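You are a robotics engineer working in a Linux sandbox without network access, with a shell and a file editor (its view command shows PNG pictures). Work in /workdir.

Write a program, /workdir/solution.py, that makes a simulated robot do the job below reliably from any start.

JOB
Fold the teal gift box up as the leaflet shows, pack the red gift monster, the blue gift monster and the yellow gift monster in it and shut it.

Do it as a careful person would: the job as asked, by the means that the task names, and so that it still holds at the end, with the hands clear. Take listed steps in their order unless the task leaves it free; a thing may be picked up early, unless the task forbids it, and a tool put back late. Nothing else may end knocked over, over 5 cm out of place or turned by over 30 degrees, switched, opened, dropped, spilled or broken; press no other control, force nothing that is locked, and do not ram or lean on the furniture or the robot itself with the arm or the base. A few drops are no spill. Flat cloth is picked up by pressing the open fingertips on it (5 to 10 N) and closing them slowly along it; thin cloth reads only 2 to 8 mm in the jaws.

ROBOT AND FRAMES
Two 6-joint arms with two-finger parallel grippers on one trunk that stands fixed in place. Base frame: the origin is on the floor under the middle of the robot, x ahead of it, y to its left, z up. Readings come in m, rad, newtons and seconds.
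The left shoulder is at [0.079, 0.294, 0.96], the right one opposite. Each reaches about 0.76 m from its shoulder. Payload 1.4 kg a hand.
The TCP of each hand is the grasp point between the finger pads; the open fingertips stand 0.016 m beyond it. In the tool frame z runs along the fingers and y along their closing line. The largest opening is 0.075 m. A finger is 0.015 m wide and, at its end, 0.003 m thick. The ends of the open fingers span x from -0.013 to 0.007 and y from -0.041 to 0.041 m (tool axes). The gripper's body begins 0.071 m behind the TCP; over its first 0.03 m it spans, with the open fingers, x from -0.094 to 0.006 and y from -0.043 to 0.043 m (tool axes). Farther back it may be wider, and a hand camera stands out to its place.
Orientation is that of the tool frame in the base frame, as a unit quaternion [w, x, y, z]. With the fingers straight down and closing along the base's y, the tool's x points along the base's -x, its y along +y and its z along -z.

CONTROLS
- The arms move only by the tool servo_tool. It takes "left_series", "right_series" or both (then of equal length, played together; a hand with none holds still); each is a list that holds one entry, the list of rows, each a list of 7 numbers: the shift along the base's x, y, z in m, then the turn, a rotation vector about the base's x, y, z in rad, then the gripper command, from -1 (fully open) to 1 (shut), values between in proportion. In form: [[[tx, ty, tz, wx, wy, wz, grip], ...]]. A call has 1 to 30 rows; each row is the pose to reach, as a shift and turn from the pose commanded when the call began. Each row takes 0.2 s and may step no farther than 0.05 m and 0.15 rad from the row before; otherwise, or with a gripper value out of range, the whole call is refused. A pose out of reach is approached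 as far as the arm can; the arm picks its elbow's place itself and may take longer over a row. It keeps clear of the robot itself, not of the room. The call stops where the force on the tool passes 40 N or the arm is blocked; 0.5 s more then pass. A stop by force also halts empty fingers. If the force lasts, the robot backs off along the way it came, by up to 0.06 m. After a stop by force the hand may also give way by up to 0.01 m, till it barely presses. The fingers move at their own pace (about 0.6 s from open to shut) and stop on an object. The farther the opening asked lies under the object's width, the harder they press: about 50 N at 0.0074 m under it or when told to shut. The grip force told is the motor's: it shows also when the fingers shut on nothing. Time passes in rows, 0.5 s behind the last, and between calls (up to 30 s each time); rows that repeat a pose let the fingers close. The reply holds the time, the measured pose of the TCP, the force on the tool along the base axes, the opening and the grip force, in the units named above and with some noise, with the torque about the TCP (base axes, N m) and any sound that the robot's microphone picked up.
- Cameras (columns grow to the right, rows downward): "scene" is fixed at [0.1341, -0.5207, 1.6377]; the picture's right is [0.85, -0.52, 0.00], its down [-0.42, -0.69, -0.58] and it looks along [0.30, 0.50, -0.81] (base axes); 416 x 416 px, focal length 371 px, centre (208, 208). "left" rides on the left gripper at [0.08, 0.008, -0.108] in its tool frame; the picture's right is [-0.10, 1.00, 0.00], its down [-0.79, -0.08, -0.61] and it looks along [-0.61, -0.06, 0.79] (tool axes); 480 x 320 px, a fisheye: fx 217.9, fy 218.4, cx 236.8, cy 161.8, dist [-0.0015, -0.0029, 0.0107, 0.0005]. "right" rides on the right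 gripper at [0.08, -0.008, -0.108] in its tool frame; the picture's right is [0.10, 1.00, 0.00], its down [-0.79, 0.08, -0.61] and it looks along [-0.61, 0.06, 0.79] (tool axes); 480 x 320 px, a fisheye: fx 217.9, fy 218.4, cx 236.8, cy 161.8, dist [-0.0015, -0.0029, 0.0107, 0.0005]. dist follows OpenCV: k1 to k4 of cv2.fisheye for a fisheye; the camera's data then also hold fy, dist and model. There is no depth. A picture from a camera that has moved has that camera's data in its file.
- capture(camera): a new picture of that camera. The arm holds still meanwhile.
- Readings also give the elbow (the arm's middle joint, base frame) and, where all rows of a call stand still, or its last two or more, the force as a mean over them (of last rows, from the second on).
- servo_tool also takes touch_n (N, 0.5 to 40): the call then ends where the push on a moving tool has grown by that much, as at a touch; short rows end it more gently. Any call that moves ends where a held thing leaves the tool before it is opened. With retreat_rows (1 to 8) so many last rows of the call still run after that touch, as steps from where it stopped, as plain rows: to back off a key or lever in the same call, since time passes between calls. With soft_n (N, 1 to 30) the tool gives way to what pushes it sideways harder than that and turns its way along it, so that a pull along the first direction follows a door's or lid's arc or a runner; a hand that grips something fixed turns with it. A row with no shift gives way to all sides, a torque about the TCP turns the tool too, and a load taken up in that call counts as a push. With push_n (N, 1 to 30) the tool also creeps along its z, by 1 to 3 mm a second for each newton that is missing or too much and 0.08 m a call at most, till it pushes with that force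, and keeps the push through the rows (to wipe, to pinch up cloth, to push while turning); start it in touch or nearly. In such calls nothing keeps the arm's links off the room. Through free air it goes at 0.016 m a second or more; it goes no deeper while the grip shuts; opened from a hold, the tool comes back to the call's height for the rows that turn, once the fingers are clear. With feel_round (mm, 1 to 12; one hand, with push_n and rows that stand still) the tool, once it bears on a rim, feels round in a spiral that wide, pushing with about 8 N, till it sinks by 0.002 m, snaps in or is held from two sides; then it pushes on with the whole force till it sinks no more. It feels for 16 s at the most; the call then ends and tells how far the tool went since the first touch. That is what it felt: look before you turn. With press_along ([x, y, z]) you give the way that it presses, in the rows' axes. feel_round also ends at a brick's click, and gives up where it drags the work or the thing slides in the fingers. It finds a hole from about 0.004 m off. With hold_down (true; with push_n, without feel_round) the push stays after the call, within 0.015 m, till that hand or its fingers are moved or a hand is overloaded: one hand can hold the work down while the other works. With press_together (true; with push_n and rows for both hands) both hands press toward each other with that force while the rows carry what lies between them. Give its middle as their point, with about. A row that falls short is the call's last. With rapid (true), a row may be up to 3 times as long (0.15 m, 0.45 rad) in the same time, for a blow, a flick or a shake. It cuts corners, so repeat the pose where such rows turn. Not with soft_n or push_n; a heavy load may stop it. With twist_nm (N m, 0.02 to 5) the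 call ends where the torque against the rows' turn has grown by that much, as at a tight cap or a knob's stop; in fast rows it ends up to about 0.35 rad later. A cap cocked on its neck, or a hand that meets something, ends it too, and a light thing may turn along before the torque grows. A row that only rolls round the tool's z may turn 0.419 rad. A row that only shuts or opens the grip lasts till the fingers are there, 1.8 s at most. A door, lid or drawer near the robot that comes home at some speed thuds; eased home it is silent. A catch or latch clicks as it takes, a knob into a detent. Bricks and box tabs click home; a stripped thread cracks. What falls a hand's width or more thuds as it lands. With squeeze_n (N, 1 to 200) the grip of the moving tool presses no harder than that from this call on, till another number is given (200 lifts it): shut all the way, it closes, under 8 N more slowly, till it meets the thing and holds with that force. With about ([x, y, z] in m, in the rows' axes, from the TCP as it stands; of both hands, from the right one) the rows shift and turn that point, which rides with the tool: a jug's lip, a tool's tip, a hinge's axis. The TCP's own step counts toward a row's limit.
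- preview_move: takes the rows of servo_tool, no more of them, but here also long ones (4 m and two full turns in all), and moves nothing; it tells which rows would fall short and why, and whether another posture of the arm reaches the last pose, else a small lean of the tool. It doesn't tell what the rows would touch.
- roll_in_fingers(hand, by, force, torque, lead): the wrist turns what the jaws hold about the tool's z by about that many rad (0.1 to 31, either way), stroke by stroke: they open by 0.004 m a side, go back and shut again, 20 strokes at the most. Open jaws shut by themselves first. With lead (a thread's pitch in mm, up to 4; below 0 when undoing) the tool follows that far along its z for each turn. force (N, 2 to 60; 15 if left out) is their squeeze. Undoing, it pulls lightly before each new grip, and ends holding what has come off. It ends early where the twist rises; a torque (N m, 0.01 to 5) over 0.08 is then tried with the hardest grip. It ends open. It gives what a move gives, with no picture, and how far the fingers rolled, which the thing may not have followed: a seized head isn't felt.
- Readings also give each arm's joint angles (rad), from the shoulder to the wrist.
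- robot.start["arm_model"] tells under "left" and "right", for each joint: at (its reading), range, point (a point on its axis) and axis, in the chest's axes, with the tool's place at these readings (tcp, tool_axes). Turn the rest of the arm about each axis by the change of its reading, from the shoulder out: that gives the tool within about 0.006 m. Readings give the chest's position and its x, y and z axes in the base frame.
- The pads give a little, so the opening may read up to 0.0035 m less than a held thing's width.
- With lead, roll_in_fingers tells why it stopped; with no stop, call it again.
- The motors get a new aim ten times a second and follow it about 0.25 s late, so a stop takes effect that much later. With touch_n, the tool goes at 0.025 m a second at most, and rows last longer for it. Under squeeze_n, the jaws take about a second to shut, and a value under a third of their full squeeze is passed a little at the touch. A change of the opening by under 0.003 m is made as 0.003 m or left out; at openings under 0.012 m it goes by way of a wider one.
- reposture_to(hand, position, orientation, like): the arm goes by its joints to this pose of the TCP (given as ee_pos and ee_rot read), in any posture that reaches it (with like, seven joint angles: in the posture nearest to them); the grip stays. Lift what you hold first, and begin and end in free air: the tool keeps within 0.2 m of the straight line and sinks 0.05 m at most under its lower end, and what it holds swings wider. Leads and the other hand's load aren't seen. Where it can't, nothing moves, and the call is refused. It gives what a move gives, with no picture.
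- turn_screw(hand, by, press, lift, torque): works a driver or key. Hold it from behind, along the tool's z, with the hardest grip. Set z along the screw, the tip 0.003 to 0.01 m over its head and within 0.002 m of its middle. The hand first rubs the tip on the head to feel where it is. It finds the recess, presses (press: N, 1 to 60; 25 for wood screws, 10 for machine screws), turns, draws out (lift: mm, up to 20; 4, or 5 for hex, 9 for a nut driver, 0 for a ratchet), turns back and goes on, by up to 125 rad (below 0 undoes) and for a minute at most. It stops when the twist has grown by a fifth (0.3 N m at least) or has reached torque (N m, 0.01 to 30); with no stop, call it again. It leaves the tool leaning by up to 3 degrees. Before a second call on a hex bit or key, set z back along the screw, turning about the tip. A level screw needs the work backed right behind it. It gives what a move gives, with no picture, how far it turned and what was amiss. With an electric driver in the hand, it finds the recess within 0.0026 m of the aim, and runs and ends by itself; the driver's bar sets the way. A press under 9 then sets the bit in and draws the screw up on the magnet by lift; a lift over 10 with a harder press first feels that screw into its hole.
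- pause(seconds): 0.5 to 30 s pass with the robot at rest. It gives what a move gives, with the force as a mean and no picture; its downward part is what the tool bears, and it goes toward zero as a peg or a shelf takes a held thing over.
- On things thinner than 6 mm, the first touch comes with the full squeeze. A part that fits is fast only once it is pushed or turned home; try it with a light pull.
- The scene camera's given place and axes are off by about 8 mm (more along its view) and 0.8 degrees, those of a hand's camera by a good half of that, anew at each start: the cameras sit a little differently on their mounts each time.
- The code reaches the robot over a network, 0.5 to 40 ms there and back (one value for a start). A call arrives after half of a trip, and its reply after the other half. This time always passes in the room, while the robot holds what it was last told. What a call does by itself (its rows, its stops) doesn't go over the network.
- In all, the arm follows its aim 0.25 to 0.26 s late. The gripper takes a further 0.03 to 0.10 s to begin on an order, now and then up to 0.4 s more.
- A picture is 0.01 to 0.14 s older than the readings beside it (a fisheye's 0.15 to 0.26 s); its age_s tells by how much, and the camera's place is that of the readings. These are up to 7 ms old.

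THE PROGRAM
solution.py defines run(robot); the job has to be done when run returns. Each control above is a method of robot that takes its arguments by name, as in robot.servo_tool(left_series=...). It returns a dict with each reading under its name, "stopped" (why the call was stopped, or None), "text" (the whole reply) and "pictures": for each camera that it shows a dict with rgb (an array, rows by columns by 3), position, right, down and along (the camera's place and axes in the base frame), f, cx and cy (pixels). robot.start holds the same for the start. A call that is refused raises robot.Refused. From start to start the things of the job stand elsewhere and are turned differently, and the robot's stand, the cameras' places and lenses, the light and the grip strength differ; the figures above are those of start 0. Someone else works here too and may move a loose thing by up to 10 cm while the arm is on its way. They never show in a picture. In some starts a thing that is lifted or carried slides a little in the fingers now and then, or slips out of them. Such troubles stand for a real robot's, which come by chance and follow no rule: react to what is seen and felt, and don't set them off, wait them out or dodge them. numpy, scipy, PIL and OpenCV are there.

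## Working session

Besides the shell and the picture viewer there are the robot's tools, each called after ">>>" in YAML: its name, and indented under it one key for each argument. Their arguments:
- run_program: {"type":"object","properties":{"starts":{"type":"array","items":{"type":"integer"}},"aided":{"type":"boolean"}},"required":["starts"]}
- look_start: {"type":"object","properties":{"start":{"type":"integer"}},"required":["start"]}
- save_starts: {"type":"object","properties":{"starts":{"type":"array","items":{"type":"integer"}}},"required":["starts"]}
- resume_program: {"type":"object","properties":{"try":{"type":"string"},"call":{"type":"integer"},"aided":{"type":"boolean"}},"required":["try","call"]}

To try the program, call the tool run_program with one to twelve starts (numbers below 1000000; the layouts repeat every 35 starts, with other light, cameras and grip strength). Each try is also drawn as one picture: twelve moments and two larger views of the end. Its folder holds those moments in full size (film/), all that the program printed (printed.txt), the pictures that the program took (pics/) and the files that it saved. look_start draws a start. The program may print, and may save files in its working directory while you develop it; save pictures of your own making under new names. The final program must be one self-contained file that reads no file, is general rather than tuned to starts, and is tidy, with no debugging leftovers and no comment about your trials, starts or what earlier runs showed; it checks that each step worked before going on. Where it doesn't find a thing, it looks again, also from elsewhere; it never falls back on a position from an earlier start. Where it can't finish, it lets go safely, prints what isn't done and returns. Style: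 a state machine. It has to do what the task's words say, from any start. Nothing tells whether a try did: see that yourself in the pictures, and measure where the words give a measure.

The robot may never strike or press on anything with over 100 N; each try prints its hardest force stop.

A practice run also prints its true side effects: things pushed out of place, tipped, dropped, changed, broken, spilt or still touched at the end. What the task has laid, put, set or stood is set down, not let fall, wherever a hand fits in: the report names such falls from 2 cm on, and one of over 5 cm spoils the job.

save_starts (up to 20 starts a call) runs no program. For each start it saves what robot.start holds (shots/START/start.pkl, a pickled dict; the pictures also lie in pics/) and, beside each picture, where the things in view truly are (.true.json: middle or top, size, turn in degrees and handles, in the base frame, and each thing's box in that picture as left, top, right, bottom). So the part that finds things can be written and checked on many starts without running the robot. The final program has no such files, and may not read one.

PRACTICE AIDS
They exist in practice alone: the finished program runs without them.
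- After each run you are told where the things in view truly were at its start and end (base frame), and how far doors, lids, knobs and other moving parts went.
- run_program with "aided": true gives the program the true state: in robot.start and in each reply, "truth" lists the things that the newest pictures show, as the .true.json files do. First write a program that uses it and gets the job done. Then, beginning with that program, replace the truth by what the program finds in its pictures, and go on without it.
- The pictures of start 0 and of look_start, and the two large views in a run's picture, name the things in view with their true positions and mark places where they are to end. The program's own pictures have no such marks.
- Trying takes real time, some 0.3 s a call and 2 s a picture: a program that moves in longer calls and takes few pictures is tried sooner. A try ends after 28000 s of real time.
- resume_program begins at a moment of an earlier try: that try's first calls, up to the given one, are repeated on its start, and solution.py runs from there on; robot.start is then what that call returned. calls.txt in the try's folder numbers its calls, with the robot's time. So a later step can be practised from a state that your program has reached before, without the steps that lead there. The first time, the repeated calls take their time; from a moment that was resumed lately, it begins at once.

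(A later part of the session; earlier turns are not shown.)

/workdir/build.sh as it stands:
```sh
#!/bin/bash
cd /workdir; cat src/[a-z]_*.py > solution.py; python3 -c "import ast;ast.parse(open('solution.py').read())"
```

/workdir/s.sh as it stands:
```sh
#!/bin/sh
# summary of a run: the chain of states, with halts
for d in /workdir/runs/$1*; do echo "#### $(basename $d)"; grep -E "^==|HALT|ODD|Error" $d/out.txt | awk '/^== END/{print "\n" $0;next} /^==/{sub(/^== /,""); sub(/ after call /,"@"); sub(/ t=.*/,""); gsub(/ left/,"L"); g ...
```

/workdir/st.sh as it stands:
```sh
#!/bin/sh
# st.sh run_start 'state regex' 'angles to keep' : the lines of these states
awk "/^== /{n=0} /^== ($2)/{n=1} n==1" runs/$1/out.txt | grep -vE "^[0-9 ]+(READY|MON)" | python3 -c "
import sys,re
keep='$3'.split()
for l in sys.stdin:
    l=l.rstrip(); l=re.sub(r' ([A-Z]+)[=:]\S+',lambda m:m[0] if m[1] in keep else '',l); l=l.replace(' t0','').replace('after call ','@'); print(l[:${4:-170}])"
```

```bash
cd /workdir && cat src/d_sight.py src/e_eyes.py
```

```text
# ---------------------------------------------------------------- seeing the box

WOOD = np.array([173.0, 144, 106])    # the table's colour in white light
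COLOURS = "red", "blue", "yellow"
MONSTER = 20    # how high a monster's middle lies


def disc(radius):
    return cv2.getStructuringElement(cv2.MORPH_ELLIPSE, (2 * radius + 1,) * 2)


def at_pixels(image, uv):
    """The image's values at these pixels; zero outside."""
    u, v = np.moveaxis(np.rint(uv).astype(int), -1, 0)
    inside = (u >= 0) & (v >= 0) & (u < image.shape[1]) & (v < image.shape[0])
    return image[v * inside, u * inside] * inside


class Picture:
    """A picture with its lens and camera frame, sorted into teal card, bare table and the rest."""

    def __init__(self, data):
        self.given = self.camera = Frame(expr(logr(np.array([data["right"], data["down"], data["along"]]).T)), np.array(data["position"]) * 1000)
        self.focal, self.centre = np.array([data["f"], data.get("fy", data["f"])]), np.array([data["cx"], data["cy"]]) - 0.5
        self.lens = np.r_[data["dist"][::-1], 1] if "dist" in data else None
        self.rgb = cv2.GaussianBlur(np.float32(data["rgb"]), (0, 0), 0.7)

    def sort(self, hands):
        """Sorts the pixels; `hands` holds points on each part of the hands, which may look like the table."""
        hidden = np.zeros(self.rgb.shape[:2], np.uint8)
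        for part in map(self.camera.local, hands):
            if part[:, 2].min() > 10:
                cv2.fillPoly(hidden, [cv2.convexHull(np.int32(self.pixels(part)))], 1)
        r, g, b = np.moveaxis(self.rgb, -1, 0)
        teal = (g - r > 6 + 0.13 * g) & (b - g < 0.55 * (g - r)) & (b - r > 0.4 * (g - r))
        wood = (r - b > 8 + 0.16 * r) & (b > 0.25 * r) & (g > 0.58 * r) | (r > 240) & (r - b > 10)
        self.teal = cv2.morphologyEx(np.uint8(teal), cv2.MORPH_OPEN, disc(1))
        self.clear = (1 - cv2.dilate(hidden, disc(4))) & (cv2.blur(r + g + b, (15, 15)) > 25)
        self.wood = self.clear & wood
        self.evidence = np.int8(self.teal) - np.int8(self.wood)
        self.find_outline((g + b) / 2 - r)

    def bare(self):
        """The table's pixels, without those of white things in warm light."""
        r, _, b = np.moveaxis(self.rgb, -1, 0)
        warmth = (r - b) / (r + 1)
        usual = np.median(np.r_[warmth[(self.wood > 0) & (r < 245)], 0.3])
        return (self.wood > 0) & np.where(r < 245, warmth > 0.7 * usual, r - b > 30)

    def pixels(self, local):
        """Where points given in the camera's frame are in the picture."""
        across, depth = local[..., :2], local[..., 2]
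        if self.lens is None:
            return self.centre + self.focal * across / depth.clip(1e-3)[..., None]
        off = norm(across) + 1e-9
        angle = np.arctan2(off, depth).clip(0, 1.5)
        return self.centre + self.focal * across * (angle * np.polyval(self.lens, angle ** 2) / off)[..., None]

    def rays(self, uv):
        across = (uv - self.centre) / self.focal
        off = norm(across) + 1e-9
        angle = np.arctan(off) if self.lens is None else off
        for _ in range(0 if self.lens is None else 6):
            angle = off / np.polyval(self.lens, angle ** 2)
        return np.concatenate([across * (np.sin(angle) / off)[..., None], np.cos(angle)[..., None]], -1)

    def project(self, points):
        return self.pixels(self.camera.local(points))

    def on_level(self, uv, z):
        rays = self.rays(uv) @ self.camera.R.T
        return self.camera.p + rays * ((z - self.camera.p[2]) / rays[..., 2].clip(None, -1e-3))[..., None]

    def find_outline(self, tealness):
        """The rays along the border between card and table, with their outward normals."""
        solid = cv2.morphologyEx(self.teal, cv2.MORPH_CLOSE, disc(2))
        uv = np.argwhere(solid > cv2.erode(solid, disc(1)))[::2, ::-1].astype(float)
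        smooth = cv2.GaussianBlur(tealness, (0, 0), 1.2)
        out = -unit(np.stack([at_pixels(slope, uv) for slope in np.gradient(smooth)[::-1]], -1))
        keep = (at_pixels(self.wood, uv + 4 * out) & at_pixels(self.teal, uv - 2 * out)) > at_pixels(self.teal, uv + 8 * out)
        uv, out = uv[keep], out[keep]
        steps = np.arange(-2.5, 3.1, 0.5)
        profile = map_coordinates(tealness, (uv[:, None] + steps[:, None] * out[:, None]).T[::-1], order=1, mode="nearest").T
        fall = -np.diff(profile)
        fall = (fall - 0.4 * fall.max(1, keepdims=True)).clip(0) + 1e-6
        uv = uv + out * (fall @ (steps[1:] - 0.25) / fall.sum(1))[:, None]
        self.outline = self.rays(uv)
        self.outward = unit(self.rays(uv + out) - self.outline)

    def wedge_point(self, near):
        """The ray to the top of a wedge that shows about there against a plain ground, in a list; else an empty list."""
        u, v = corner = np.rint(self.pixels(near)).astype(int) - 9
        window = cv2.resize(self.rgb[v:v + 19, u:u + 19], None, fx=4, fy=4)
        ground, wedge = np.median(window[:8], (0, 1)), np.median(window[-8:, 28:48], (0, 1))
        share = (window - ground) @ (wedge - ground) / (norm(wedge - ground) ** 2 + 1)
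        if norm(wedge - ground) < 50 or np.abs(share[:12]).max() > 0.3 or np.abs(share[:40, [0, -1]]).max() > 0.3:
            return []
        uv = np.argwhere(share > 0.5)[:, ::-1]
        top = uv[:, 1].min()
        return [self.rays(corner + (np.array([uv[uv[:, 1] < top + 8, 0].mean(), top]) - 1.5) / 4)]

    def monster(self, colour, table):
        """The middle of the monster of this colour, if it shows whole on the table; else None."""
        balance = np.median(np.vstack([self.rgb[(self.wood > 0) & (self.rgb[..., 0] < 245)], WOOD]), 0)
        r, g, b = np.moveaxis(self.rgb * WOOD / WOOD[0] * balance[0] / balance, -1, 0)
        mask = {"red": (r > 1.7 * g + 8) & (b > 0.6 * g), "blue": (b > 1.45 * r + 8) & (b > 1.25 * g), "yellow": (b < 0.54 * g - 4) & (g > 0.71 * r)}
        uv = np.argwhere(cv2.morphologyEx(np.uint8(mask[colour]), cv2.MORPH_OPEN, disc(1)))[:, ::-1]
        points = self.on_level(uv, TABLE + MONSTER)
        cells = 3 * np.unique(np.rint(points[table.holds(points), :2] / 3), axis=0)
        if len(cells) < 50:
            return None
        middle = cells[cKDTree(cells).query_ball_point(cells, 30, return_length=True).argmax()]
        hull = cv2.moments(cv2.convexHull(np.float32(cells[norm(cells - middle) < 44])))
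        middle = np.array([hull["m10"], hull["m01"], (TABLE + MONSTER) * hull["m00"]]) / (hull["m00"] + 1e-6)
        around = middle + [(32 * cos(a), 32 * sin(a), 0) for a in range(0, 360, 30)]
        return middle if 800 < hull["m00"] < 4500 and at_pixels(self.clear, self.project(around)).all() else None

    def drawn(self, local):
        """The mask of a box whose rim points are given in the camera's frame."""
        mask, uv = np.zeros_like(self.teal), np.int32(self.pixels(local).clip(-2000, 2000) * 8)
        for i in range(len(PANELS)):
            cv2.fillPoly(mask, [uv[RIM_PANEL == i]], 1, shift=3)
        return mask

    def agreement(self, rim, camera=None):
        """The number of teal pixels that a box with this rim covers, less the table pixels that it covers."""
        return int((self.evidence * self.drawn((camera or self.camera).local(rim))).sum())

    def misfit(self, rim, camera):
        """The areas, in square millimetres, where the picture bears this box out and where it contradicts it."""
        mask = self.drawn(camera.local(rim))
        _, blobs = cv2.connectedComponents(self.teal)
        card = np.isin(blobs, blobs[(mask & self.teal) > 0])
        wrong = (card > cv2.dilate(mask, disc(2))).sum() + (cv2.erode(mask, disc(2)) & self.wood).sum()
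        return np.array([(mask & self.teal).sum(), wrong]) * (norm(camera.p - rim.mean(0)) / self.focal[0]) ** 2

    def matches(self, camera, rim, along, normal, scale):
        """Pairs of a rim point on the box's silhouette and an outline ray. Gives the rim points' numbers, by how many
        pixels they stand out, how that grows as they shift, and weights."""
        local, f = camera.local(rim), self.focal[0]
        far, along, normal = norm(local), along @ camera.R, normal @ camera.R
        out = unit(np.cross(local, along))
        out *= np.sign(dot(out, np.cross(along, normal)))[:, None]
        uv = self.pixels(local + out * np.maximum(5, 2.5 * far / f)[:, None])
        free = np.flatnonzero((at_pixels(1 - self.drawn(local), uv) > 0) & (local[:, 2] > 0.2 * far))
        if len(free) < 5 or len(self.outline) < 5:
            return np.zeros(0, int), np.zeros(0), np.zeros((0, 3)), np.zeros(0)
        ray, stiff = local / far[:, None], 6 + 2 * scale
        model, seen = np.c_[f * ray[free], stiff * out[free]], np.c_[f * self.outline, stiff * self.outward]
        i, j = free[cKDTree(model).query(seen)[1]], np.arange(len(seen))
        if scale > 2:
            shown = at_pixels(self.evidence, uv[free]) != 0
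            i, j = np.r_[i, free[shown]], np.r_[j, cKDTree(seen).query(model[shown])[1]]
        apart = f * (ray[i] - self.outline[j])
        beyond = dot(apart, out[i]) + MID * np.abs(dot(out[i], normal[i])) * f / far[i]
        aside = (norm(apart - dot(apart, out[i])[:, None] * out[i]) - 3 * f / far[i]).clip(0)
        weight = (dot(out[i], self.outward[j]) > 0.75) / (1 + (beyond ** 2 + aside ** 2) / (2 * scale) ** 2) ** 2
        return i, beyond, out[i] * (f / far[i])[:, None], weight


def fit_box(box, pictures, slack, shake, scales=(10, 7, 5, 3.5, 2.5, 1.7, 1.2, 0.9, 0.7, 0.7)):
    """Moves and bends the box till its silhouette lies on the pictures' outlines. `slack` is how far its place and
    angles, and `shake` how far the cameras (mm, degrees) may be off. Gives the box, and for each picture the camera's
    frame and how firmly the outline sets that."""
    n = 3 + len(CREASES)
    prior = 1 / np.r_[slack, np.tile(np.repeat([shake[0], np.radians(shake[1])], 3), len(pictures))] ** 2
    first, x = np.r_[box.place, [box.angles[name] for name in CREASES]], np.zeros(len(prior))
    for scale in scales:
        rim, axes, (pivots, hinges) = box.rim(), box.rim_axes(), box.hinges()
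        H, pull, firmness = np.diag(prior), prior * x, []
        for k, picture in enumerate(pictures):
            own = slice(n + 6 * k, n + 6 * k + 6)
            camera = picture.camera.nudged(x[own])
            i, beyond, slope, weight = picture.matches(camera, rim, *axes, scale)
            J, world = np.zeros((len(i), len(x))), slope @ camera.R.T
            J[:, :2], J[:, 2] = world[:, :2], np.radians(np.cross(rim[i] - box.frame.p, world)[:, 2])
            J[:, 3:n] = np.radians(dot(np.cross(rim[i, None] - pivots, world[:, None]), hinges)) * MOVED_BY[RIM_PANEL[i]]
            J[:, own] = -np.c_[slope, np.cross(camera.local(rim[i]), slope)]
            weighted = J.T * weight / (1.5 + scale) ** 2
            H, pull = H + weighted @ J, pull + weighted @ beyond
            firmness.append(weighted[own] @ J[:, own])
        x -= np.linalg.solve(H, pull)
        box = Box(*(first + x[:n])[:3], dict(zip(CREASES, (first + x[:n])[3:])))
    box.doubt = dict(zip(["x", "y", "yaw"] + CREASES, np.sqrt(np.diag(np.linalg.inv(H)))))
    return box, [picture.camera.nudged(twist) for picture, twist in zip(pictures, x[n:].reshape(-1, 6))], firmness


def search_box(box, pictures, reach, turn):
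    """A few unlike places, within `reach` and `turn` of the box's own, where much of it falls on teal and little on bare table."""
    points = box.frame.local(box.rim())
    middles = np.array([points[RIM_PANEL == i].mean(0) for i in range(len(PANELS))])[RIM_PANEL]
    points = (points + 6 * unit(middles - points))[::9]
    steps = np.arange(-reach, reach + 1, 12)
    shifts = np.stack(np.meshgrid(steps, steps, [0]), -1).reshape(-1, 3)
    found, best = [], []
    for yaw in box.place[2] + np.arange(-turn, turn + 1, 7.5):
        placed = on_table(*box.place[:2], yaw)(points) + shifts[:, None]
        score = sum(at_pixels(picture.evidence, picture.project(placed)).sum(1) for picture in pictures)
        found.append((score.max(), *(box.place + shifts[score.argmax()])[:2], yaw))
    for _, *place in sorted(found, reverse=True):
        if all(abs(wrap(place[2] - other.place[2])) > 25 for other in best):
            best.append(box.moved(place))
    return best[:3]


# ---------------------------------------------------------------- the cameras

BACKLASH = np.array([5, 2, 0.7, 1.5, 1.5, 1.8]) * 1e-3    # radians
WIDE = 20, 14, 10, 10, 7, 5, 3.5, 2.5, 1.7, 1.2, 0.9, 0.7, 0.7    # pixels by which a fit reaches out, round by round
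MIDDLE, NARROW = WIDE[3:], WIDE[5:]
TIPS = np.array([(6.8, -39, 14), (6.8, 39, 14)])    # the open fingers' ends as the hand's camera sees them


class Eye:
    """A camera with its errors: those of the joints that carry it, then that of its seat."""

    def __init__(self, name, arm=None):
        self.name, self.arm, self.error = name, arm, np.zeros(12)
        self.spread = np.repeat([0.025, 4, 0.009] if arm else [1, 8, 0.014], [6, 3, 3])

    def picture(self, reply, arms):
        picture, arm = Picture(reply["pictures"][self.name]), self.arm
        picture.eye = self
        if arm:
            picture.joints = arm.q - BACKLASH * np.clip((arm.sent_q - arm.q) / 0.012, -1, 1)
            picture.given, picture.open = arm.chain.pose(arm.q).inverse() @ picture.given, arm.opening > OPEN - 1
        self.place(picture)
        picture.sort([hand.pose()(part) for hand in arms for part in hand_parts(hand.opening)[1:]])
        return picture

    def place(self, picture):
        """Sets where the picture was truly taken from; gives how that changes with the errors."""
        tool, points, axes = self.arm.chain.links(picture.joints + self.error[:6]) if self.arm else (WORLD, *np.zeros((2, 6, 3)))
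        picture.camera = camera = (tool @ picture.given).nudged(self.error[6:])
        return np.c_[np.c_[np.cross(axes, camera.p - points) @ camera.R, axes @ camera.R].T, np.eye(6)]

    def fingertips(self, pictures):
        """What the fingertips in its pictures say of the camera's seat: a firmness, and the pull against it."""
        pictures = [picture for picture in pictures if picture.eye is self and self.arm and picture.open]
        H, pull = np.zeros((6, 6)), np.zeros(6)
        for tip in pictures[0].given.nudged(self.error[6:]).local(TIPS) if pictures else ():
            rays = [ray for picture in pictures for ray in picture.wedge_point(tip)]
            if len(rays) > 1:
                ray = unit(np.median(rays, 0))
                across, J = (EYE - np.outer(ray, ray)) / 0.6 ** 2, np.c_[-EYE, np.cross(EYE, tip)]
                H, pull = H + J.T @ across @ J, pull + J.T @ across @ tip
        return H, pull


def slack_of(shift=0.01, turn=0.01, bend=0.01, loose=()):
    """How far a box's place and creases may be off."""
    return np.r_[shift, shift, turn, [25 if name in loose else bend for name in CREASES]]


def calibrate(eyes, sightings):
    """Finds the cameras' errors from pairs of the flat blank and pictures of it, and puts the blanks right.
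    The blank is taken to have stayed from one sighting to the next unless the pictures say otherwise."""
    n, ties = 12 * len(eyes), np.full(len(sightings) - 1, 1e-3)
    noise = np.diag(np.repeat([0.5, 0.002], 3) ** 2)
    x = np.r_[np.ravel([eye.error for eye in eyes]), np.ravel([box.place for box, _ in sightings])]
    prior = np.r_[np.ravel([eye.spread ** -2 for eye in eyes]), np.zeros(len(x) - n)]
    for shake, scales in ((8, 3), WIDE), ((2, 0.7), NARROW):
        seen, seats = [], [eye.error[6:] for eye in eyes]
        tips = [eye.fingertips([p for _, pictures in sightings for p in pictures if scales is NARROW]) for eye in eyes]
        for k, (box, pictures) in enumerate(sightings):
            _, cameras, firmness = fit_box(box, pictures, slack_of(), shake, scales)
            seen += [(k, picture, box.frame.inverse() @ camera, np.linalg.solve(np.eye(6) + firm @ noise, firm))
                     for picture, camera, firm in zip(pictures, cameras, firmness)]
        for turn in range(15):
            H, pull = np.diag(prior + 1e-6), prior * x
            for k, picture, camera, firm in seen:
                own, at = 12 * eyes.index(picture.eye), n + 3 * k
                J, B = np.zeros((6, len(x))), on_table(*x[at:at + 3])
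                J[:, own:own + 12], C = picture.eye.place(picture), B @ camera
                J[:3, at:at + 2], J[:, at + 2] = -C.R[:2].T, -np.radians(np.r_[np.cross(EYE[2], C.p - B.p) @ C.R, C.R[2]])
                off = C.twist_to(picture.camera)
                picture.chi = off @ firm @ off
                weighted = J.T @ firm / (1 + off @ firm @ off / 25 * (turn > 1))
                H, pull = H + weighted @ J, pull + weighted @ off
            for k, (firm, off) in enumerate(tips):
                own = slice(12 * k + 6, 12 * k + 12)
                H[own, own] += firm
                pull[own] += off + firm @ (x[own] - seats[k])
            for k in range(len(ties)):
                J = np.zeros((3, len(x)))
                J[:, n + 3 * k:n + 3 * k + 6] = np.c_[-EYE, EYE]
                moved, scale = J @ x, np.array([1, 1, 9])
                moved[2] = wrap(moved[2])
                ties[k] = 9 / (0.01 + scale @ moved ** 2) if turn > 1 else 1e-3
                H, pull = H + ties[k] * (J.T * scale) @ J, pull + ties[k] * (J.T * scale) @ moved
            x -= np.linalg.solve(H, pull)
            for eye, error in zip(eyes, x[:n].reshape(-1, 12)):
                eye.error = error.copy()
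        for sighting, place in zip(sightings, x[n:].reshape(-1, 3)):
            sighting[0] = Box(*place)
            for picture in sighting[1]:
                picture.eye.place(picture)
    for eye in eyes:
        if eye.arm:
            eye.arm.offset = eye.error[:6]


def best_fit(guesses, pictures, slack, shake, scales):
    """The best of the boxes fitted from these guesses; `right` and `wrong` are the areas that speak for and against it."""
    fits = []
    for guess in guesses:
        box, cameras, _ = fit_box(guess, pictures, slack, shake, scales)
        rim = box.rim()
        box.right, box.wrong = sum(picture.misfit(rim, camera) for picture, camera in zip(pictures, cameras))
        fits.append(box)
    return max(fits, key=lambda box: box.right - 2 * box.wrong)


def scan_creases(box, pictures, names):
    """The box with these creases set, one after the other, to the angles that the pictures bear out best."""
    for name in sorted(names, key=CREASES.index):
        now = box.angles[name]
        box = max((box.bent({name: angle}) for angle in [now, *range(-50 if "ear" in name else 0, 111, 10)]),
                  key=lambda other: sum(picture.agreement(other.rim()) for picture in pictures) - 0.4 * abs(other.angles[name] - now))
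    return box


class Seer(Rig):
    """The robot with its cameras, and what it knows of the box."""

    LOOKOUTS = ((26, 6, 0), (-30, 10, 0)), ((15, 30, 40), (-45, 25, -30)), ((45, 15, -30), (-20, 25, 40))

    def __init__(self, robot):
        super().__init__(robot)
        self.eyes = [Eye("left", self.left), Eye("right", self.right), Eye("scene")]
        self.table, self.sightings, self.loose = None, [], set()
        self.monsters, self.packed = {}, set()
        self.box = self.hoped = Box(430, 150, 0)

    def capture(self, *arms, scene=False):
        return [eye.picture(self.robot.capture(camera=eye.name), self.arms) for eye in self.eyes if eye.arm in arms or scene and not eye.arm]

    def gaze(self, arm, target, tilt, pitch, roll=0, far=200, gap=OPEN):
        """A way-point from which this hand's camera looks at the target, more aslant if it must."""
        for more in 0, 10, -10, 20, -20, 30, 40, 50:
            R = aim(tilt, pitch + more, roll * (1 - abs(more) / 60), -90)
            way = Way(WORLD, target - R @ (-20, 0, far - 16), R, gap, slack=20, step=46, margin=25)
            if arm.can([way]):
                return way
        raise Halt(f"the {arm.name} hand cannot look at {np.round(target)}")

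    def sight_blank(self, pictures):
        """Finds the flat blank, with cameras that may not be calibrated yet."""
        how = pictures, slack_of(100, 30), (8, 3), WIDE
        box = best_fit([self.box], *how)
        if box.wrong > 0.015 * box.right or box.right < 4e4:
            box = best_fit([box] + search_box(Box(430, 150, 0), pictures, 228, 180), *how)
        self.note("sight", box, pictures)
        if box.wrong < 0.04 * box.right and box.right > 4e4:
            self.box = self.hoped = Box(*box.place)
            self.sightings.append([self.box, pictures])

    def expect(self, angles=None, place=None):
        """Notes what the coming step is meant to change."""
        self.hoped = self.box.bent(angles or {}).moved(self.box.place if place is None else place)
        self.loose = set(angles or ())

    def believe(self, box):
        self.box, self.hoped = box, box.bent({name: self.hoped.angles[name] for name in self.loose})

    def to_lookout(self, views):
        """Aims both hands' cameras at the box, and more at the panels that were worked on."""
        rim = self.hoped.rim()
        middle = (rim.min(0) + rim.max(0)) / 4 + self.hoped.frame.p / 2
        if 0 < len(self.loose) < 4:
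            middle += 0.7 * (rim[np.isin(RIM_PANEL, [list(PANELS).index(name) for name in self.loose])].mean(0) - middle) * (1, 0, 0)
        middle[1:] = min(middle[1], 290), max(TABLE + 20, rim[:, 2].max() - 70)
        self.move({arm: self.gaze(arm, middle - (0, 50 * arm.side, 0), *view) for arm, view in zip(self.arms, views)}, hold=3)

    def locate(self, pictures):
        """Finds the box's place and folds in these pictures; tells whether that worked."""
        how = slack_of(10, 4, 2.5, self.loose), (0.8, 0.2), MIDDLE
        box = best_fit([self.hoped, self.box], pictures, *how)
        if box.wrong > 150:
            box = best_fit([box, scan_creases(box, pictures, self.loose)], pictures, *how)
        if box.wrong > 0.015 * box.right + 400 or box.right < 2e4:
            more = pictures + self.capture(scene=True)
            guesses = [box] + [scan_creases(guess, more, self.loose) for guess in search_box(self.hoped, more, 156, 90)]
            box = best_fit(guesses, more, *how)
            box = best_fit([box, scan_creases(box, more, CREASES)], more, *how)
        self.note("look", box, pictures)
        if box.wrong > 0.03 * box.right + 400 or box.right < 2e4:
            return False
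        self.loose = set()
        self.believe(box)
        return True

    def spot_monsters(self, pictures):
        """Notes where the monsters show, each from the nearest camera."""
        for colour in COLOURS:
            seen = [(norm(at - picture.camera.p), *at) for picture in pictures for at in [picture.monster(colour, self.table)] if at is not None]
            if seen:
                self.monsters[colour] = np.array(min(seen)[1:])
                x, y, _ = self.box.frame.local(self.monsters[colour])
                self.packed = self.packed - {colour} | ({colour} if abs(x) < 57 and -36 < y < 70 else set())
        self.note_monsters()

    def look(self):
        """Finds the box anew, from other lookouts if need be."""
        for views in self.LOOKOUTS:
            self.resync()
            self.to_lookout(views)
            pictures = self.capture(*self.arms)
            if self.locate(pictures):
                return self.spot_monsters(pictures)
        raise Halt("the box cannot be made out")

    def ready(self, paths):
        """Goes to where the work begins, and makes sure that the box is still as it was; gives its frame."""
        self.move(paths, hold=3)
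        if not self.robot:
            return self.box.frame
        pictures = self.capture(*paths)
        box = best_fit([self.box], pictures, slack_of(2, 0.7, 1.5), (0.8, 0.2), NARROW)
        self.note("ready", box, pictures)
        if box.wrong > 0.04 * box.right + 400:
            raise Halt("the box is not as it was")
        self.believe(box)
        return box.frame
```

```bash
cd /workdir && cat src/f_table.py; ./s.sh 082 1500
```

```text
# ---------------------------------------------------------------- the table and what lies on it

CELL = 5
XS, YS = np.arange(100, 1000, CELL), np.arange(-500, 950, CELL)
CELLS = np.stack(np.meshgrid(XS, YS, [TABLE], indexing="ij"), -1)[:, :, 0]
TRAY = np.array([125, 55])    # half its length and width


def beyond_tray(tray, points):
    """How far these points lie outside a tray at this place."""
    out = np.abs((points[..., :2] - tray[:2]) @ rot(z=tray[2])[:2, :2]) - TRAY
    return norm(out.clip(0)) + out.max(-1).clip(None, 0)


class Table:
    """The table's front edge, the wall at its left end, the foot of the leaflet, and the place of the tray."""

    def __init__(self, pictures, box):
        votes, steps = np.zeros(CELLS.shape[:2], np.float32), []
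        for picture in pictures:
            uv = picture.project(CELLS)
            bare = at_pixels(picture.bare(), uv)
            votes += bare
            light = np.log(at_pixels(picture.rgb.sum(-1), uv) + 60)
            seen = (bare[3:] & bare[2:-1])[:, np.abs(YS - 100) < 350]
            step = (np.abs(light[2:-1] - light[:-3]) > 0.12)[:, np.abs(YS - 100) < 350]
            steps.append([(step & seen).sum(1), seen.sum(1)])
        votes = cv2.medianBlur(votes, 3)
        rim = box.rim()
        covered = np.zeros(votes.shape, np.uint8)
        for i in range(len(PANELS)):
            cv2.fillPoly(covered, [np.int32((rim[RIM_PANEL == i, 1::-1] - (YS[0], XS[0])) / CELL + 0.5)], 1)
        free = np.maximum((votes / (0.6 * cv2.dilate(votes, disc(14)) + 1)).clip(0, 1), cv2.dilate(covered, disc(1)))
        self.tray = self.find_tray(free)
        stepped, seen = np.sum(steps, 0)
        edges = XS[1:-2][(stepped > 0.45 * seen + 20) & (XS[1:-2] < rim[:, 0].min() + 15)]
        self.edge = max(edges, default=XS[0])
        self.wall = YS[(free[np.abs(XS - 500) < 100].mean(0) > 0.5) & (YS > 0)].max()
        blocked = (free[:, np.abs(YS - 150) < 200] < 0.5).mean(1) > 0.15
        self.leaflet = min(XS[blocked & (XS > 650)], default=XS[-1])

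    @staticmethod
    def find_tray(free):
        """The oblong of the tray's size that is least like the table, with table all round it."""
        patch = np.stack(np.meshgrid(*[np.arange(-32, 33) * CELL] * 2, [TABLE], indexing="ij"), -1)[:, :, 0]
        within = (np.abs(CELLS[..., 0] - 430) < 250) & (np.abs(CELLS[..., 1] + 130) < 280)
        found = []
        for yaw in np.arange(-90, 90, 3):
            out = beyond_tray((0, 0, yaw), patch)
            inside, around = out < -2, (out > 2) & (out < 22)
            score = cv2.filter2D(free, -1, around / around.sum() - inside / inside.sum()) * within
            found.append((score.max(), *CELLS.reshape(-1, 3)[score.argmax(), :2], yaw))
        score, *place = max(found)
        return np.array(place) if score > 0.25 else None

    def crowding(self, box, places):
        """How much the box's rim lacks in clearance at each of these places."""
        corners = cv2.convexHull(np.float32(box.frame.local(box.rim())[:, :2]))[:, 0]
        corners = np.linspace(corners, np.roll(corners, 1, 0), 200).transpose(1, 0, 2).reshape(-1, 2)
        corners = corners[np.unique(np.cumsum(norm(np.diff(corners, axis=0))) // 30, return_index=True)[1]]
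        points = placed(places[..., None, :], np.c_[corners, 0 * corners[:, 0]])
        x, y = points[..., 0], points[..., 1]
        room = (beyond_tray(self.tray, points).min(-1), self.wall - y.max(-1), self.leaflet - x.max(-1), x.min(-1) / 3 - 20, (x.mean(-1) - self.edge) / 3)
        return sum((25 - gap).clip(0) ** 2 for gap in room)

    def pushes(self, box, goal, shoulders):
        """The first pushes of the best series that bring the flat blank to its goal: each push's number, and its number of steps."""
        places, costs, firsts, found = box.place[None], np.zeros(1), None, []
        for margin in 0, 25, 25, 25, 25:
            ahead = placed(places[:, None, None], PUSHED)
            tips = placed(ahead, CONTACTS[:, None])
            tips[:, :, 0] = placed(places[:, None], LANDINGS)
            x, y, _ = np.moveaxis(tips, -1, 0)
            room = np.min([x - max(225, self.edge + 15), self.leaflet - 50 - x, self.wall - np.interp(x, (250, 550), (200, 95)) - y,
                           beyond_tray(self.tray, tips) - 25], 0)
            able = np.any([np.cumprod(np.minimum(room, 235 - np.abs(norm(tips[..., :2] - at) - 410)) > margin, 2) for at in shoulders], 0)
            toll = np.full(able.shape, 1e9)
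            toll[able] = 2 + self.crowding(box, ahead[able]) / 10
            toll[:, :, 0] = 50
            cost = costs[:, None, None] + toll.cumsum(2)
            off = np.c_[placed(ahead, MIDDLE_OF_BLANK).reshape(-1, 3) - placed(goal, MIDDLE_OF_BLANK)]
            off[:, 2] = 2.5 * wrap(off[:, 2])
            score = cost.ravel() + 3 * norm(off)
            score[::PUSHED.shape[1]] = 1e9
            best = score.argsort()[:5000]
            best = best[np.sort(np.unique(off[best] // 25, axis=0, return_index=True)[1])[:150]]
            node, push, steps = np.unravel_index(best, able.shape)
            firsts = np.c_[push, steps] if firsts is None else firsts[node]
            places, costs = ahead[node, push, steps], cost[node, push, steps]
            found += zip(score[best], *firsts.T)
        self.best = min(found)  # dev
        return list(dict.fromkeys((push, steps) for score, push, steps in sorted(found) if score < 1e8))

    def route(self, box, goal):
        """Places along which the box can be dragged to its goal, turning on the way where there is room."""
        first, last, routes = placed(box.place, MIDDLE_OF_BLANK), placed(goal, MIDDLE_OF_BLANK), []
        vias = [(first + last)[:2] / 2] + [(x, y) for x in range(340, 600, 30) for y in range(100, 480, 40)]
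        turn = wrap(last[2] - first[2])
        for a, b in (0, 1), (0.5, 0.5), (0, 0.6), (0.4, 1), (0.2, 0.8):
            knots = np.array([[first, (*via, first[2] + a * turn), (*via, first[2] + b * turn), (*last[:2], first[2] + turn)] for via in vias])
            places = placed(np.concatenate([np.linspace(knots[:, i], knots[:, i + 1], 9, axis=1)[:, 1:] for i in range(3)], 1), -MIDDLE_OF_BLANK)
            lengths = norm(np.diff(knots, axis=1) * (1, 1, 2)).repeat(8, 1) / 8
            costs = ((self.crowding(box, places) + 30) * lengths).sum(1)
            routes.append((costs.min(), places[costs.argmin()]))
        places = min(routes, key=lambda route: route[0])[1]
        gone = np.r_[0, np.cumsum(norm(np.diff(np.vstack([box.place, places]), axis=0) * (1, 1, 3)) + 1e-6)]
        marks = np.linspace(0, gone[-1], int(gone[-1] / 20) + 3)
        return np.array([np.interp(marks, gone, column) for column in np.vstack([box.place, places]).T]).T

    def holds(self, points):
        x, y = points[..., 0], points[..., 1]
        return (x > self.edge) & (x < self.leaflet - 20) & (y < self.wall) & (y > self.tray[1] - 250)

    def overhang(self, box, panel):
        return self.edge - box.rim()[RIM_PANEL == list(PANELS).index(panel), 0].min()

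    def in_the_way(self, hand, joints, margin):
        """Whether an arm comes too near the wall or the leaflet, or passes over the table or the tray's load by less than `margin`."""
        x, y, z = hand.T - [[0], [0], [TABLE]]
        over_tray = self.tray is not None and np.any(z - margin < np.interp(beyond_tray(self.tray, hand), (-18, 0, 10, 11), (46, 22, 14, -99)))
        low = margin > 0 and z.min() < margin + 15 or joints[:, 2].min() < TABLE + 60
        return over_tray or low or max(y.max() + 30, joints[:, 1].max() + 100) > self.wall or np.any(x - 0.25 * z > self.leaflet - 15)
#### 082_start1
survey@0 push@19 push@28 study@37 push@49 raise_sides@58 press_sideL@81 press_sideR@94 fold_earLf@107 fold_earLb@120 fold_earRf@132 fold_earRb@145 drag@159 tip_forward@168 front_wall@177 [ODD 189 {'right hand out of reach, approached as far as the arm can': 'row 8 (row 8: the a] [HALT 189 the move was cut short (right hand out of reach, approached as far as the arm can] front_wall@197 [ODD 205 {'right hand out of reach, approached as far as the arm can': 'row 8 (row 8: the a] [HALT 205 the move was cut short (right hand out of reach, approached as far as the arm can] [ODD 211 {'heard': 'thud'}] front_wall@213 
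== END ('front_wall',) after call 213 t=390.5 real=798 cpu=95 box [424 220 742] -91 t0 FW=47 WT=47 IW=61 LID=2? LS=85 LFE=86 LBE=90 RS=85 RFE=86 RBE=91
#### 082_start12
survey@0 push@19 push@28 study@37 raise_sides@49 press_sideL@72 press_sideR@85 fold_earLf@99 fold_earLb@111 fold_earRf@124 fold_earRb@136 tip_forward@149 front_wall@158 [ODD 173 {'heard': 'click, click'}] drag@177 raise_wingL@186 press_wingL@198 raise_wingR@209 press_wingR@221 drag@232 back_wall@242 lid_flap@251 pack red@260 pack blue@281 [HALT 286 the blue monster is not where it was] pack blue@293 pack yellow@314 [HALT 343 the box cannot be made out] 
== END ('inspect',) after call 343 t=543.6 real=1149 cpu=46 box [421  44 741] -2 t0 FW=89 WT=85 IW=94 BW=29 LF=60 LS=90 LFE=90? LBE=90 LLW=95 RS=92? RFE=90? RBE=91 RLW=95
#### 082_start18
survey@0 push@19 push@28 study@37 raise_sides@49 press_sideL@72 press_sideR@86 fold_earLf@101 fold_earLb@117 fold_earRf@130 drag@142 fold_earRb@151 fold_earRb@164 fold_earRb@177 
== END ('fold_ear', 'right', 'back') after call 177 t=259.7 real=571 cpu=24 box [422 153 741] -63 t0 LS=82 LFE=93? LBE=91 RS=88 RFE=93 RBE=9
#### 082_start22
survey@0 push@19 push@28 push@37 push@46 study@55 raise_sides@70 press_sideL@93 press_sideR@107 fold_earLf@121 fold_earLb@137 fold_earRf@151 fold_earRb@164 tip_forward@177 front_wall@186 front_wall@202 [ODD 210 {'right hand out of reach, approached as far as the arm can': 'row 5 (row 5: the a] [HALT 210 the move was cut short (right hand out of reach, approached as far as the arm can] [ODD 211 {'left hand out of reach, approached as far as the arm can': 'row 1 (row 1: the ar] seat@218 [ODD 223 {'heard': 'click, click'}] drag@227 raise_wingL@237 press_wingL@249 raise_wingR@260 [HALT 266 the right hand is empty] raise_wingR@272 press_wingR@284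 drag@295 back_wall@304 lid_flap@313 pack red@322 pack blue@341 pack yellow@360 shut@379 shut@397 lid_flap@415 [HALT 419 the left hand is empty] drag@425 [HALT 428 the box is not as it was] drag@434 [HALT 437 the box is not as it was] drag@448 [HALT 451 the box is not as it was] drag@458 lid_flap@468 
== END ('lid_flap',) after call 468 t=718.3 real=1518 cpu=49 box [395  53 741] -12 t0 FW=90 WT=82 IW=97 BW=40 LID=49 LF=28 LS=92 LFE=90? LBE=93 LLW=94 RS=92? RFE=90? RBE=93? RLW=94
#### 082_start26
survey@0 push@19 push@28 push@37 push@46 push@55 study@64 raise_sides@79 press_sideL@102 [ODD 108 stopped in row 2 (left hand): the force on the tool passed its limit at 41 N (the ] [HALT 108 the move was cut short (stopped in row 2 (left hand): the force on the tool passe] press_sideR@116 fold_earLf@130 drag@142 fold_earLf@151 fold_earLb@164 fold_earRf@176 fold_earRf@191 fold_earRf@204 
== END ('fold_ear', 'right', 'front') after call 204 t=340.3 real=676 cpu=54 box [414  83 742] -42 t0 LS=80 LFE=94 LBE=91 RS=88 RFE=-82 RBE=-39?
#### 082_start7
survey@0 push@19 [ODD 23 stopped in row 5 (left hand): the force on the tool passed its limit at 40 N (the r] [HALT 23 the move was cut short (stopped in row 5 (left hand): the force on the tool passed] push@31 push@40 push@49 study@58 raise_sides@70 press_sideL@93 press_sideR@107 fold_earLf@120 fold_earLb@132 fold_earRf@145 fold_earRb@158 [ODD 166 stopped in row 7 (right hand): the held thing left the tool; the commanded pose is] fold_earRb@174 fold_earRb@187 
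== END ('fold_ear', 'right', 'back') after call 187 t=271.4 real=585 cpu=24 box [445 126 741] -87 t0 LS=88 LFE=93 LBE=91 RS=83 RFE=92 RBE=-17
```

```bash
cd /workdir && ./st.sh 082_start18 "fold_ear right back" "RS RBE" 150; echo; ./st.sh 082_start7 "fold_ear right back" "RS RBE" 150; for s in 1 12 22; do ./st.sh 082_start$s "fold_ear right back" "RS RBE" 150; done; cat tmp/at.py
```

```text
== fold_ear right back @151 t=222.0
156 beside: R tip(152 115 36) err(-2 3 4) F(1 -0 1) g30.4 | box [416 162 741] -60 RS=88 RBE=-34
157 begun: R tip(82 106 25) err(-1 -6 -2) F(-1 0 0) g56.4 | box [416 162 741] -60 RS=87 RBE=-17
158 swept: R tip(86 56 22) err(-3 -10 -6) F(0 -0 1) g56.4 | box [417 161 741] -60 RS=87 RBE=-25
159 pinched: R tip(109 43 19) err(5 -8 -15) F(0 -1 4) g2.3 | box [417 156 741] -63 RS=64 RBE=-10
164 LOOK [ 19.4 -16.6  -2.4] 88748 62 | box [417 156 741] -63 RS=88 RBE=-24
== fold_ear right back @164 t=240.9
169 beside: R tip(146 111 32) err(-0 -0 2) F(1 -1 2) g29.9 | box [421 154 741] -63 RS=88 RBE=-24
170 begun: R tip(76 103 27) err(-7 -8 0) F(-1 1 -1) g55.9 | box [421 154 741] -63 RS=88 RBE=9
171 swept: R tip(86 52 20) err(-4 -12 -8) F(0 1 0) g57.3 | box [421 154 741] -63 RS=88 RBE=9
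172 pinched: R tip(106 46 28) err(4 -5 -5) F(-0 -0 1) g2.8 | box [421 153 741] -63 RS=67 RBE=9
177 LOOK [ 18.7 -16.9  -2.5] 87653 77  | box [422 153 741] -63 RS=88 RBE=9
== fold_ear right back @177 t=259.7

== fold_ear right back @158 t=231.6
163 beside: R tip(146 110 34) err(-1 0 4) F(0 -0 1) g29.9 | box [444 129 741] -86 RS=83 RBE=-23
164 begun: R tip(79 96 20) err(-5 -14 -7) F(-0 0 0) g56.0 | box [444 129 741] -86 RS=79 RBE=-17
165 swept: R tip(93 50 18) err(2 -13 -9) F(-2 2 -3) g57.1 | box [444 129 741] -86 RS=79 RBE=-17
   ODD 166 stopped in row 7 (right hand): the held thing left the tool; the commanded pose is now the measured one
167 pinched: R tip(102 39 24) err(3 -10 -9) F(-0 1 1) g2.0 | box [443 128 741] -87 RS=70 RBE=-13
174 LOOK [-11.5  -1.8   0.1] 87716 705 | box [444 128 741] -87 RS=83 RBE=-17
== fold_ear right back @174 t=252.8
179 beside: R tip(142 113 35) err(-0 3 6) F(-0 1 -1) g29.6 | box [445 126 741] -87 RS=83 RBE=-17
180 begun: R tip(79 96 20) err(-5 -14 -6) F(-1 1 -1) g55.7 | box [445 126 741] -87 RS=79 RBE=-17
181 swept: R tip(92 50 19) err(1 -13 -8) F(-1 1 -2) g56.5 | box [445 126 741] -87 RS=79 RBE=-17
182 pinched: R tip(101 45 31) err(1 -5 -2) F(0 0 0) g3.5 | box [445 126 742] -87 RS=72 RBE=-16
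187 LOOK [-11.8  -1.8  -0. ] 87185 647 RS:87/83 | box [445 126 741] -87 RS=83 RBE=-17
== fold_ear right back @187 t=271.4
== fold_ear right back @145 t=243.0
151 beside: R tip(159 107 26) err(0 -2 -3) F(1 -0 0) g29.7 | box [382 105 741] -85 RS=85 RBE=-36
152 begun: R tip(78 107 28) err(-6 -3 2) F(-0 -1 -1) g55.5 | box [382 105 741] -85 RS=90 RBE=63
153 swept: R tip(86 56 28) err(-4 -8 -0) F(-0 1 -3) g56.9 | box [382 105 741] -85 RS=89 RBE=140
154 pinched: R tip(99 48 27) err(-0 -2 -6) F(3 -3 5) g7.2 | box [382 105 741] -85 RS=68 RBE=172
159 LOOK [-16.8   6.2   1.6] 91188 36 RBE:97/92 | box [382 105 741] -85 RS=86 RBE=92
== fold_ear right back @136 t=198.2
141 beside: R tip(155 114 35) err(-1 4 5) F(0 -0 0) g30.0 | box [439 141 741] -81 RS=87 RBE=-35
142 begun: R tip(77 106 29) err(-7 -4 3) F(-0 -0 -1) g55.9 | box [439 141 741] -81 RS=88 RBE=64
143 swept: R tip(86 55 26) err(-4 -8 -2) F(0 0 -2) g57.1 | box [439 141 741] -81 RS=90 RBE=141
144 pinched: R tip(101 50 24) err(1 -0 -9) F(1 -2 4) g6.8 | box [438 139 741] -82 RS=68 RBE=172
149 LOOK [-7.9  9.5  2.1] 88229 1198 RBE:100/92 | box [438 139 741] -82 RS=88 RBE=92
== fold_ear right back @164 t=240.1
169 beside: R tip(156 108 34) err(-1 -1 4) F(1 -1 2) g29.8 | box [430 125 741] -79 RS=87 RBE=-36
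170 begun: R tip(81 107 29) err(-3 -3 3) F(-1 -0 -2) g55.8 | box [430 125 741] -79 RS=88 RBE=57
171 swept: R tip(83 59 31) err(-7 -5 4) F(0 0 -2) g57.0 | box [430 125 741] -79 RS=87 RBE=128
172 pinched: R tip(101 54 33) err(2 4 0) F(-0 -1 -0) g5.9 | box [430 125 741] -79 RS=68 RBE=172
177 LOOK [16.   0.1 -0.2] 91895 8 RBE:101/93 | box [430 125 741] -79 RS=88 RBE=93
"""at.py run:n,n,.. cx cy cz scale az:el ... : hands and true box (in the tracker's gauge)"""
import sys,pickle,glob,numpy as np,cv2
sys.path.insert(0,'/workdir'); from view import *
start=pickle.load(open('/workdir/shots/0/start.pkl','rb'))
rows=[]; c=tuple(map(float,sys.argv[2:5])); sc=float(sys.argv[5]); views=[tuple(map(float,v.split(':'))) for v in sys.argv[6:]]
def tb(t): return S.Box(t['']['centre'][0]*1000,t['']['centre'][1]*1000,t['']['yaw'],{n:t[n]['now'] for n in S.CREASES if n in t})
for spec in sys.argv[1].split('+'):
    run,ns=spec.split(':'); d=glob.glob(f'/workdir/runs/{run}')[0]; log={e['n']:e for e in pickle.load(open(d+'/log.pkl','rb'))}; looks=pickle.load(open(d+'/looks.pkl','rb'))
    for n in map(int,ns.split(',')):
        e=log[n]; lk=[l for l in looks if l['n']<=n][-1]
        G=S.on_table(*lk['box'][0])@tb(log[lk['n']]['truth']).frame.inverse(); T=tb(e['truth']); F=G@T.frame
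        box=S.Box(*F.p[:2],np.degrees(np.arctan2(F.R[1,0],F.R[0,0])),T.angles); hands=[]
        for name in 'left','right':
            a=S.Arm(name,start); a.read(e['r']); a.offset=e['arms'][name]['offset']; hands.append((a.pose(),a.opening))
        sol=solids(box,hands)
        rows.append(np.hstack([draw(sol,box.frame,az,el,c,sc,(300,230),f'{run[-7:]} {n}') for az,el in views]))
k=max(1,4//len(views)); rows+=[rows[0]*0]*(-len(rows)%k)
cv2.imwrite('/workdir/tmp/a.png',np.vstack([np.hstack(rows[i:i+k]) for i in range(0,len(rows),k)])[...,::-1])
```

```bash
cd /workdir && sh build.sh && python3 tmp/at.py 082_start18:156,157+082_start7:163,164+082_start12:141,142 100 90 30 1.6 0:89 180:10 && echo ok
```

```text
ok
```

View /workdir/tmp/a.png

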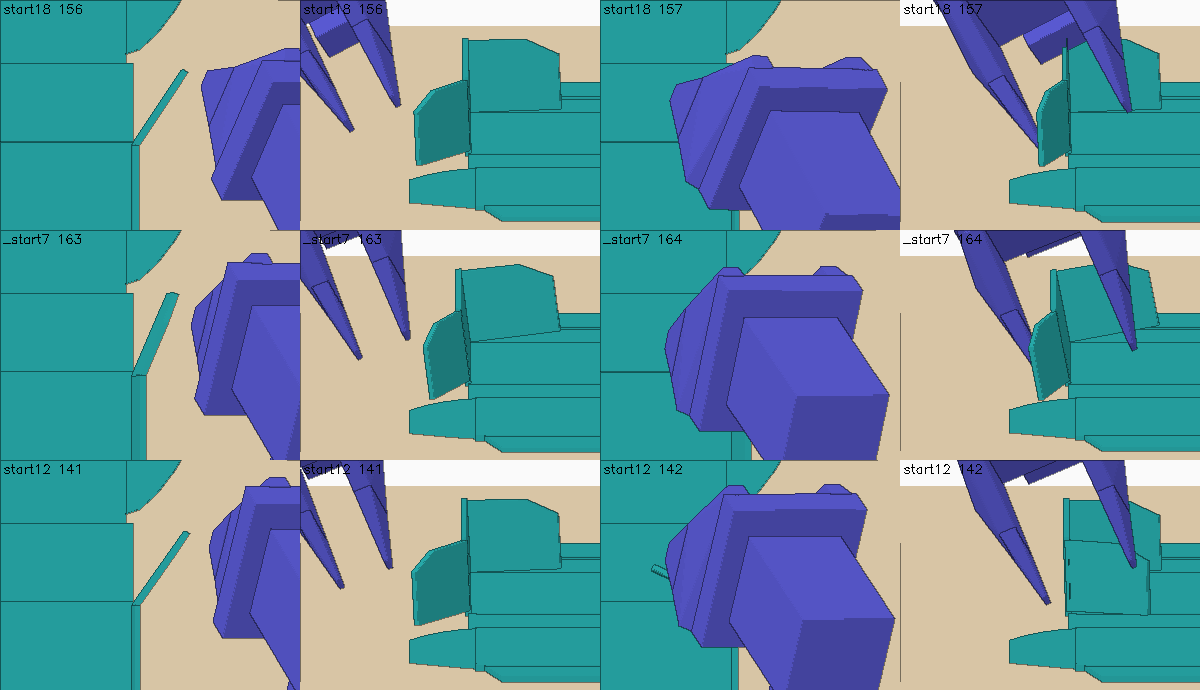

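```bash
cd /workdir && ./st.sh 082_start26 "fold_ear right front|press_side left|drag|fold_ear left front" "RS RFE LS LFE" 150; grep -E "^table" runs/082_start26/out.txt; python3 tmp/at.py 082_start26:181,182,183,184 100 -90 30 1.6 0:89 0:10 && echo ok
```

```text
== press_side left @102 t=187.0
106 ready: L tip(-112 -2 34) err(-1 -2 -0) F(4 1 -5) g30.0 R tip(27 -4 5) err(2 -4 2) F(0 0 -11) g0.0 | box [351 110 741] -85 LS=45 RS=48
107 135: L tip(-63 -6 35) err(-9 -6 -4) F(14 2 -13) g30.0 | box [351 110 741] -85 LS=139 LFE=-7 RS=48
   ODD 108 stopped in row 2 (left hand): the force on the tool passed its limit at 41 N (the readings are from after the stop); the commanded pose is 
   HALT 108 the move was cut short (stopped in row 2 (left hand): the force on the tool passed its limit at 41 N (the readings are from after the stop
116 LOOK [-2.1  2.8  0.3] 121818 240 LS:86/80 | box [352 105 742] -84 LS=80 LFE=-11 RS=48
== fold_ear left front @130 t=221.0
134 beside: L tip(-139 -121 24) err(1 -4 0) F(-0 0 1) g30.0 | box [355 107 741] -84 LS=80 LFE=-11 RS=88 RFE=-39
135 begun: L tip(-96 -113 28) err(7 5 2) F(-0 1 -1) g56.0 | box [355 107 741] -84 LS=80 RS=87 RFE=-39
136 swept: L tip(-96 -55 28) err(4 16 2) F(-0 -0 1) g56.8 | box [355 107 741] -84 LS=80 RS=87 RFE=-39
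137 pinched: L tip(-95 -55 26) err(-4 3 -0) F(1 -0 -1) g2.8 | box [355 107 741] -84 LS=82 RS=87 RFE=-39
142 LOOK [-1.6  2.6  0.3] 124592 44 RS:91/87 | box [355 108 741] -84 LS=80 RS=87 RFE=-39
== drag @142 t=239.3
146 taken (-1, 0, 0, 1) -> [398.  85. -43.]: L tip(-93 -5 24) err(-1 -5 -2) F(-1 0 2) g2.0 | box [356 108 741] -84 LS=83 RS=87 RFE=-39
147 dragged: L tip(-41 -20 25) err(-2 -1 -1) F(1 0 -3) g2.0 | box [402  87 742] -44 LS=83 RS=87 RFE=-39
151 LOOK [-1.5  3.2  0.3] 124099 197 LS:84/80 RS:91/87 | box [402  87 742] -43 LS=80 RS=87 RFE=-39
== fold_ear left front @151 t=260.7
155 beside: L tip(-131 -120 25) err(-2 -2 -1) F(-1 1 4) g30.0 | box [402  88 741] -44 LS=80 RS=87 RFE=-39
156 begun: L tip(-96 -125 29) err(7 -7 3) F(-0 3 2) g56.0 | box [402  88 741] -44 LS=91 LFE=31 RS=87 RFE=-39
157 swept: L tip(-89 -69 31) err(10 3 5) F(-1 1 0) g56.6 | box [402  88 741] -44 LS=89 LFE=119 RS=87 RFE=-39
158 insisted: L tip(-89 -67 31) err(11 4 4) F(-1 1 -0) g56.6 | box [402  89 741] -44 LS=91 LFE=121 RS=87 RFE=-39
159 pinched: L tip(-94 -59 33) err(-3 -3 9) F(4 -0 -12) g5.0 | box [402  89 741] -43 LS=83 LFE=172 RS=87 RFE=-39
164 LOOK [-0.2  3.3  0.2] 117715 53 RS:91/87 | box [402  88 741] -43 LS=80 LFE=94 RS=87 RFE=-39
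== fold_ear right front @176 t=299.1
181 beside: R tip(157 -117 27) err(-1 -0 2) F(1 0 2) g30.0 | box [408  85 741] -43 LS=80 LFE=94 RS=87 RFE=-37
182 begun: R tip(97 -123 24) err(-5 -6 0) F(-0 2 -1) g56.0 | box [408  85 741] -43 LS=80 LFE=94 RS=83 RFE=-45
183 swept: R tip(103 -68 27) err(4 2 3) F(-1 1 -0) g56.8 | box [409  85 741] -42 LS=80 LFE=94 RS=85 RFE=-114
184 insisted: R tip(102 -68 27) err(3 3 3) F(-1 2 -2) g56.8 | box [409  85 741] -42 LS=80 LFE=94 RS=85 RFE=-114
185 insisted: R tip(102 -66 26) err(3 4 2) F(-1 2 -2) g56.8 | box [410  85 741] -42 LS=80 LFE=94 RS=85 RFE=-117
186 pinched: R tip(101 -62 27) err(9 -5 3) F(-2 1 -5) g18.8 | box [410  85 741] -42 LS=80 LFE=94 RS=88 RFE=-140
191 LOOK [-0.9  3.   0.3] 124571 149 LS:85/80 | box [409  85 742] -42 LS=80 LFE=94 RS=88 RFE=-78
== fold_ear right front @191 t=320.5
196 beside: R tip(179 -114 30) err(0 2 5) F(0 -0 -2) g29.6 | box [414  83 741] -42 LS=80 LFE=94 RS=88 RFE=-78
197 begun: R tip(98 -112 23) err(-4 4 -1) F(0 0 1) g56.2 | box [414  83 741] -42 LS=80 LFE=94 RS=88 RFE=-78
198 swept: R tip(100 -60 23) err(2 10 -1) F(0 -0 -0) g57.2 | box [414  83 741] -42 LS=80 LFE=94 RS=84 RFE=-128
199 pinched: R tip(101 -59 24) err(9 -3 -0) F(-1 0 -2) g26.0 | box [414  83 741] -42 LS=80 LFE=94 RS=89 RFE=-140
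204 LOOK [-1.1  3.7  0.6] 124962 164 LS:85/80 | box [414  83 742] -42 LS=80 LFE=94 RS=88 RFE=-82
== fold_ear right front @204 t=340.3
table {'tray': array([ 280., -210.,  -63.]), 'edge': np.int64(100), 'wall': np.int64(745), 'leaflet': np.int64(675)}
ok
```

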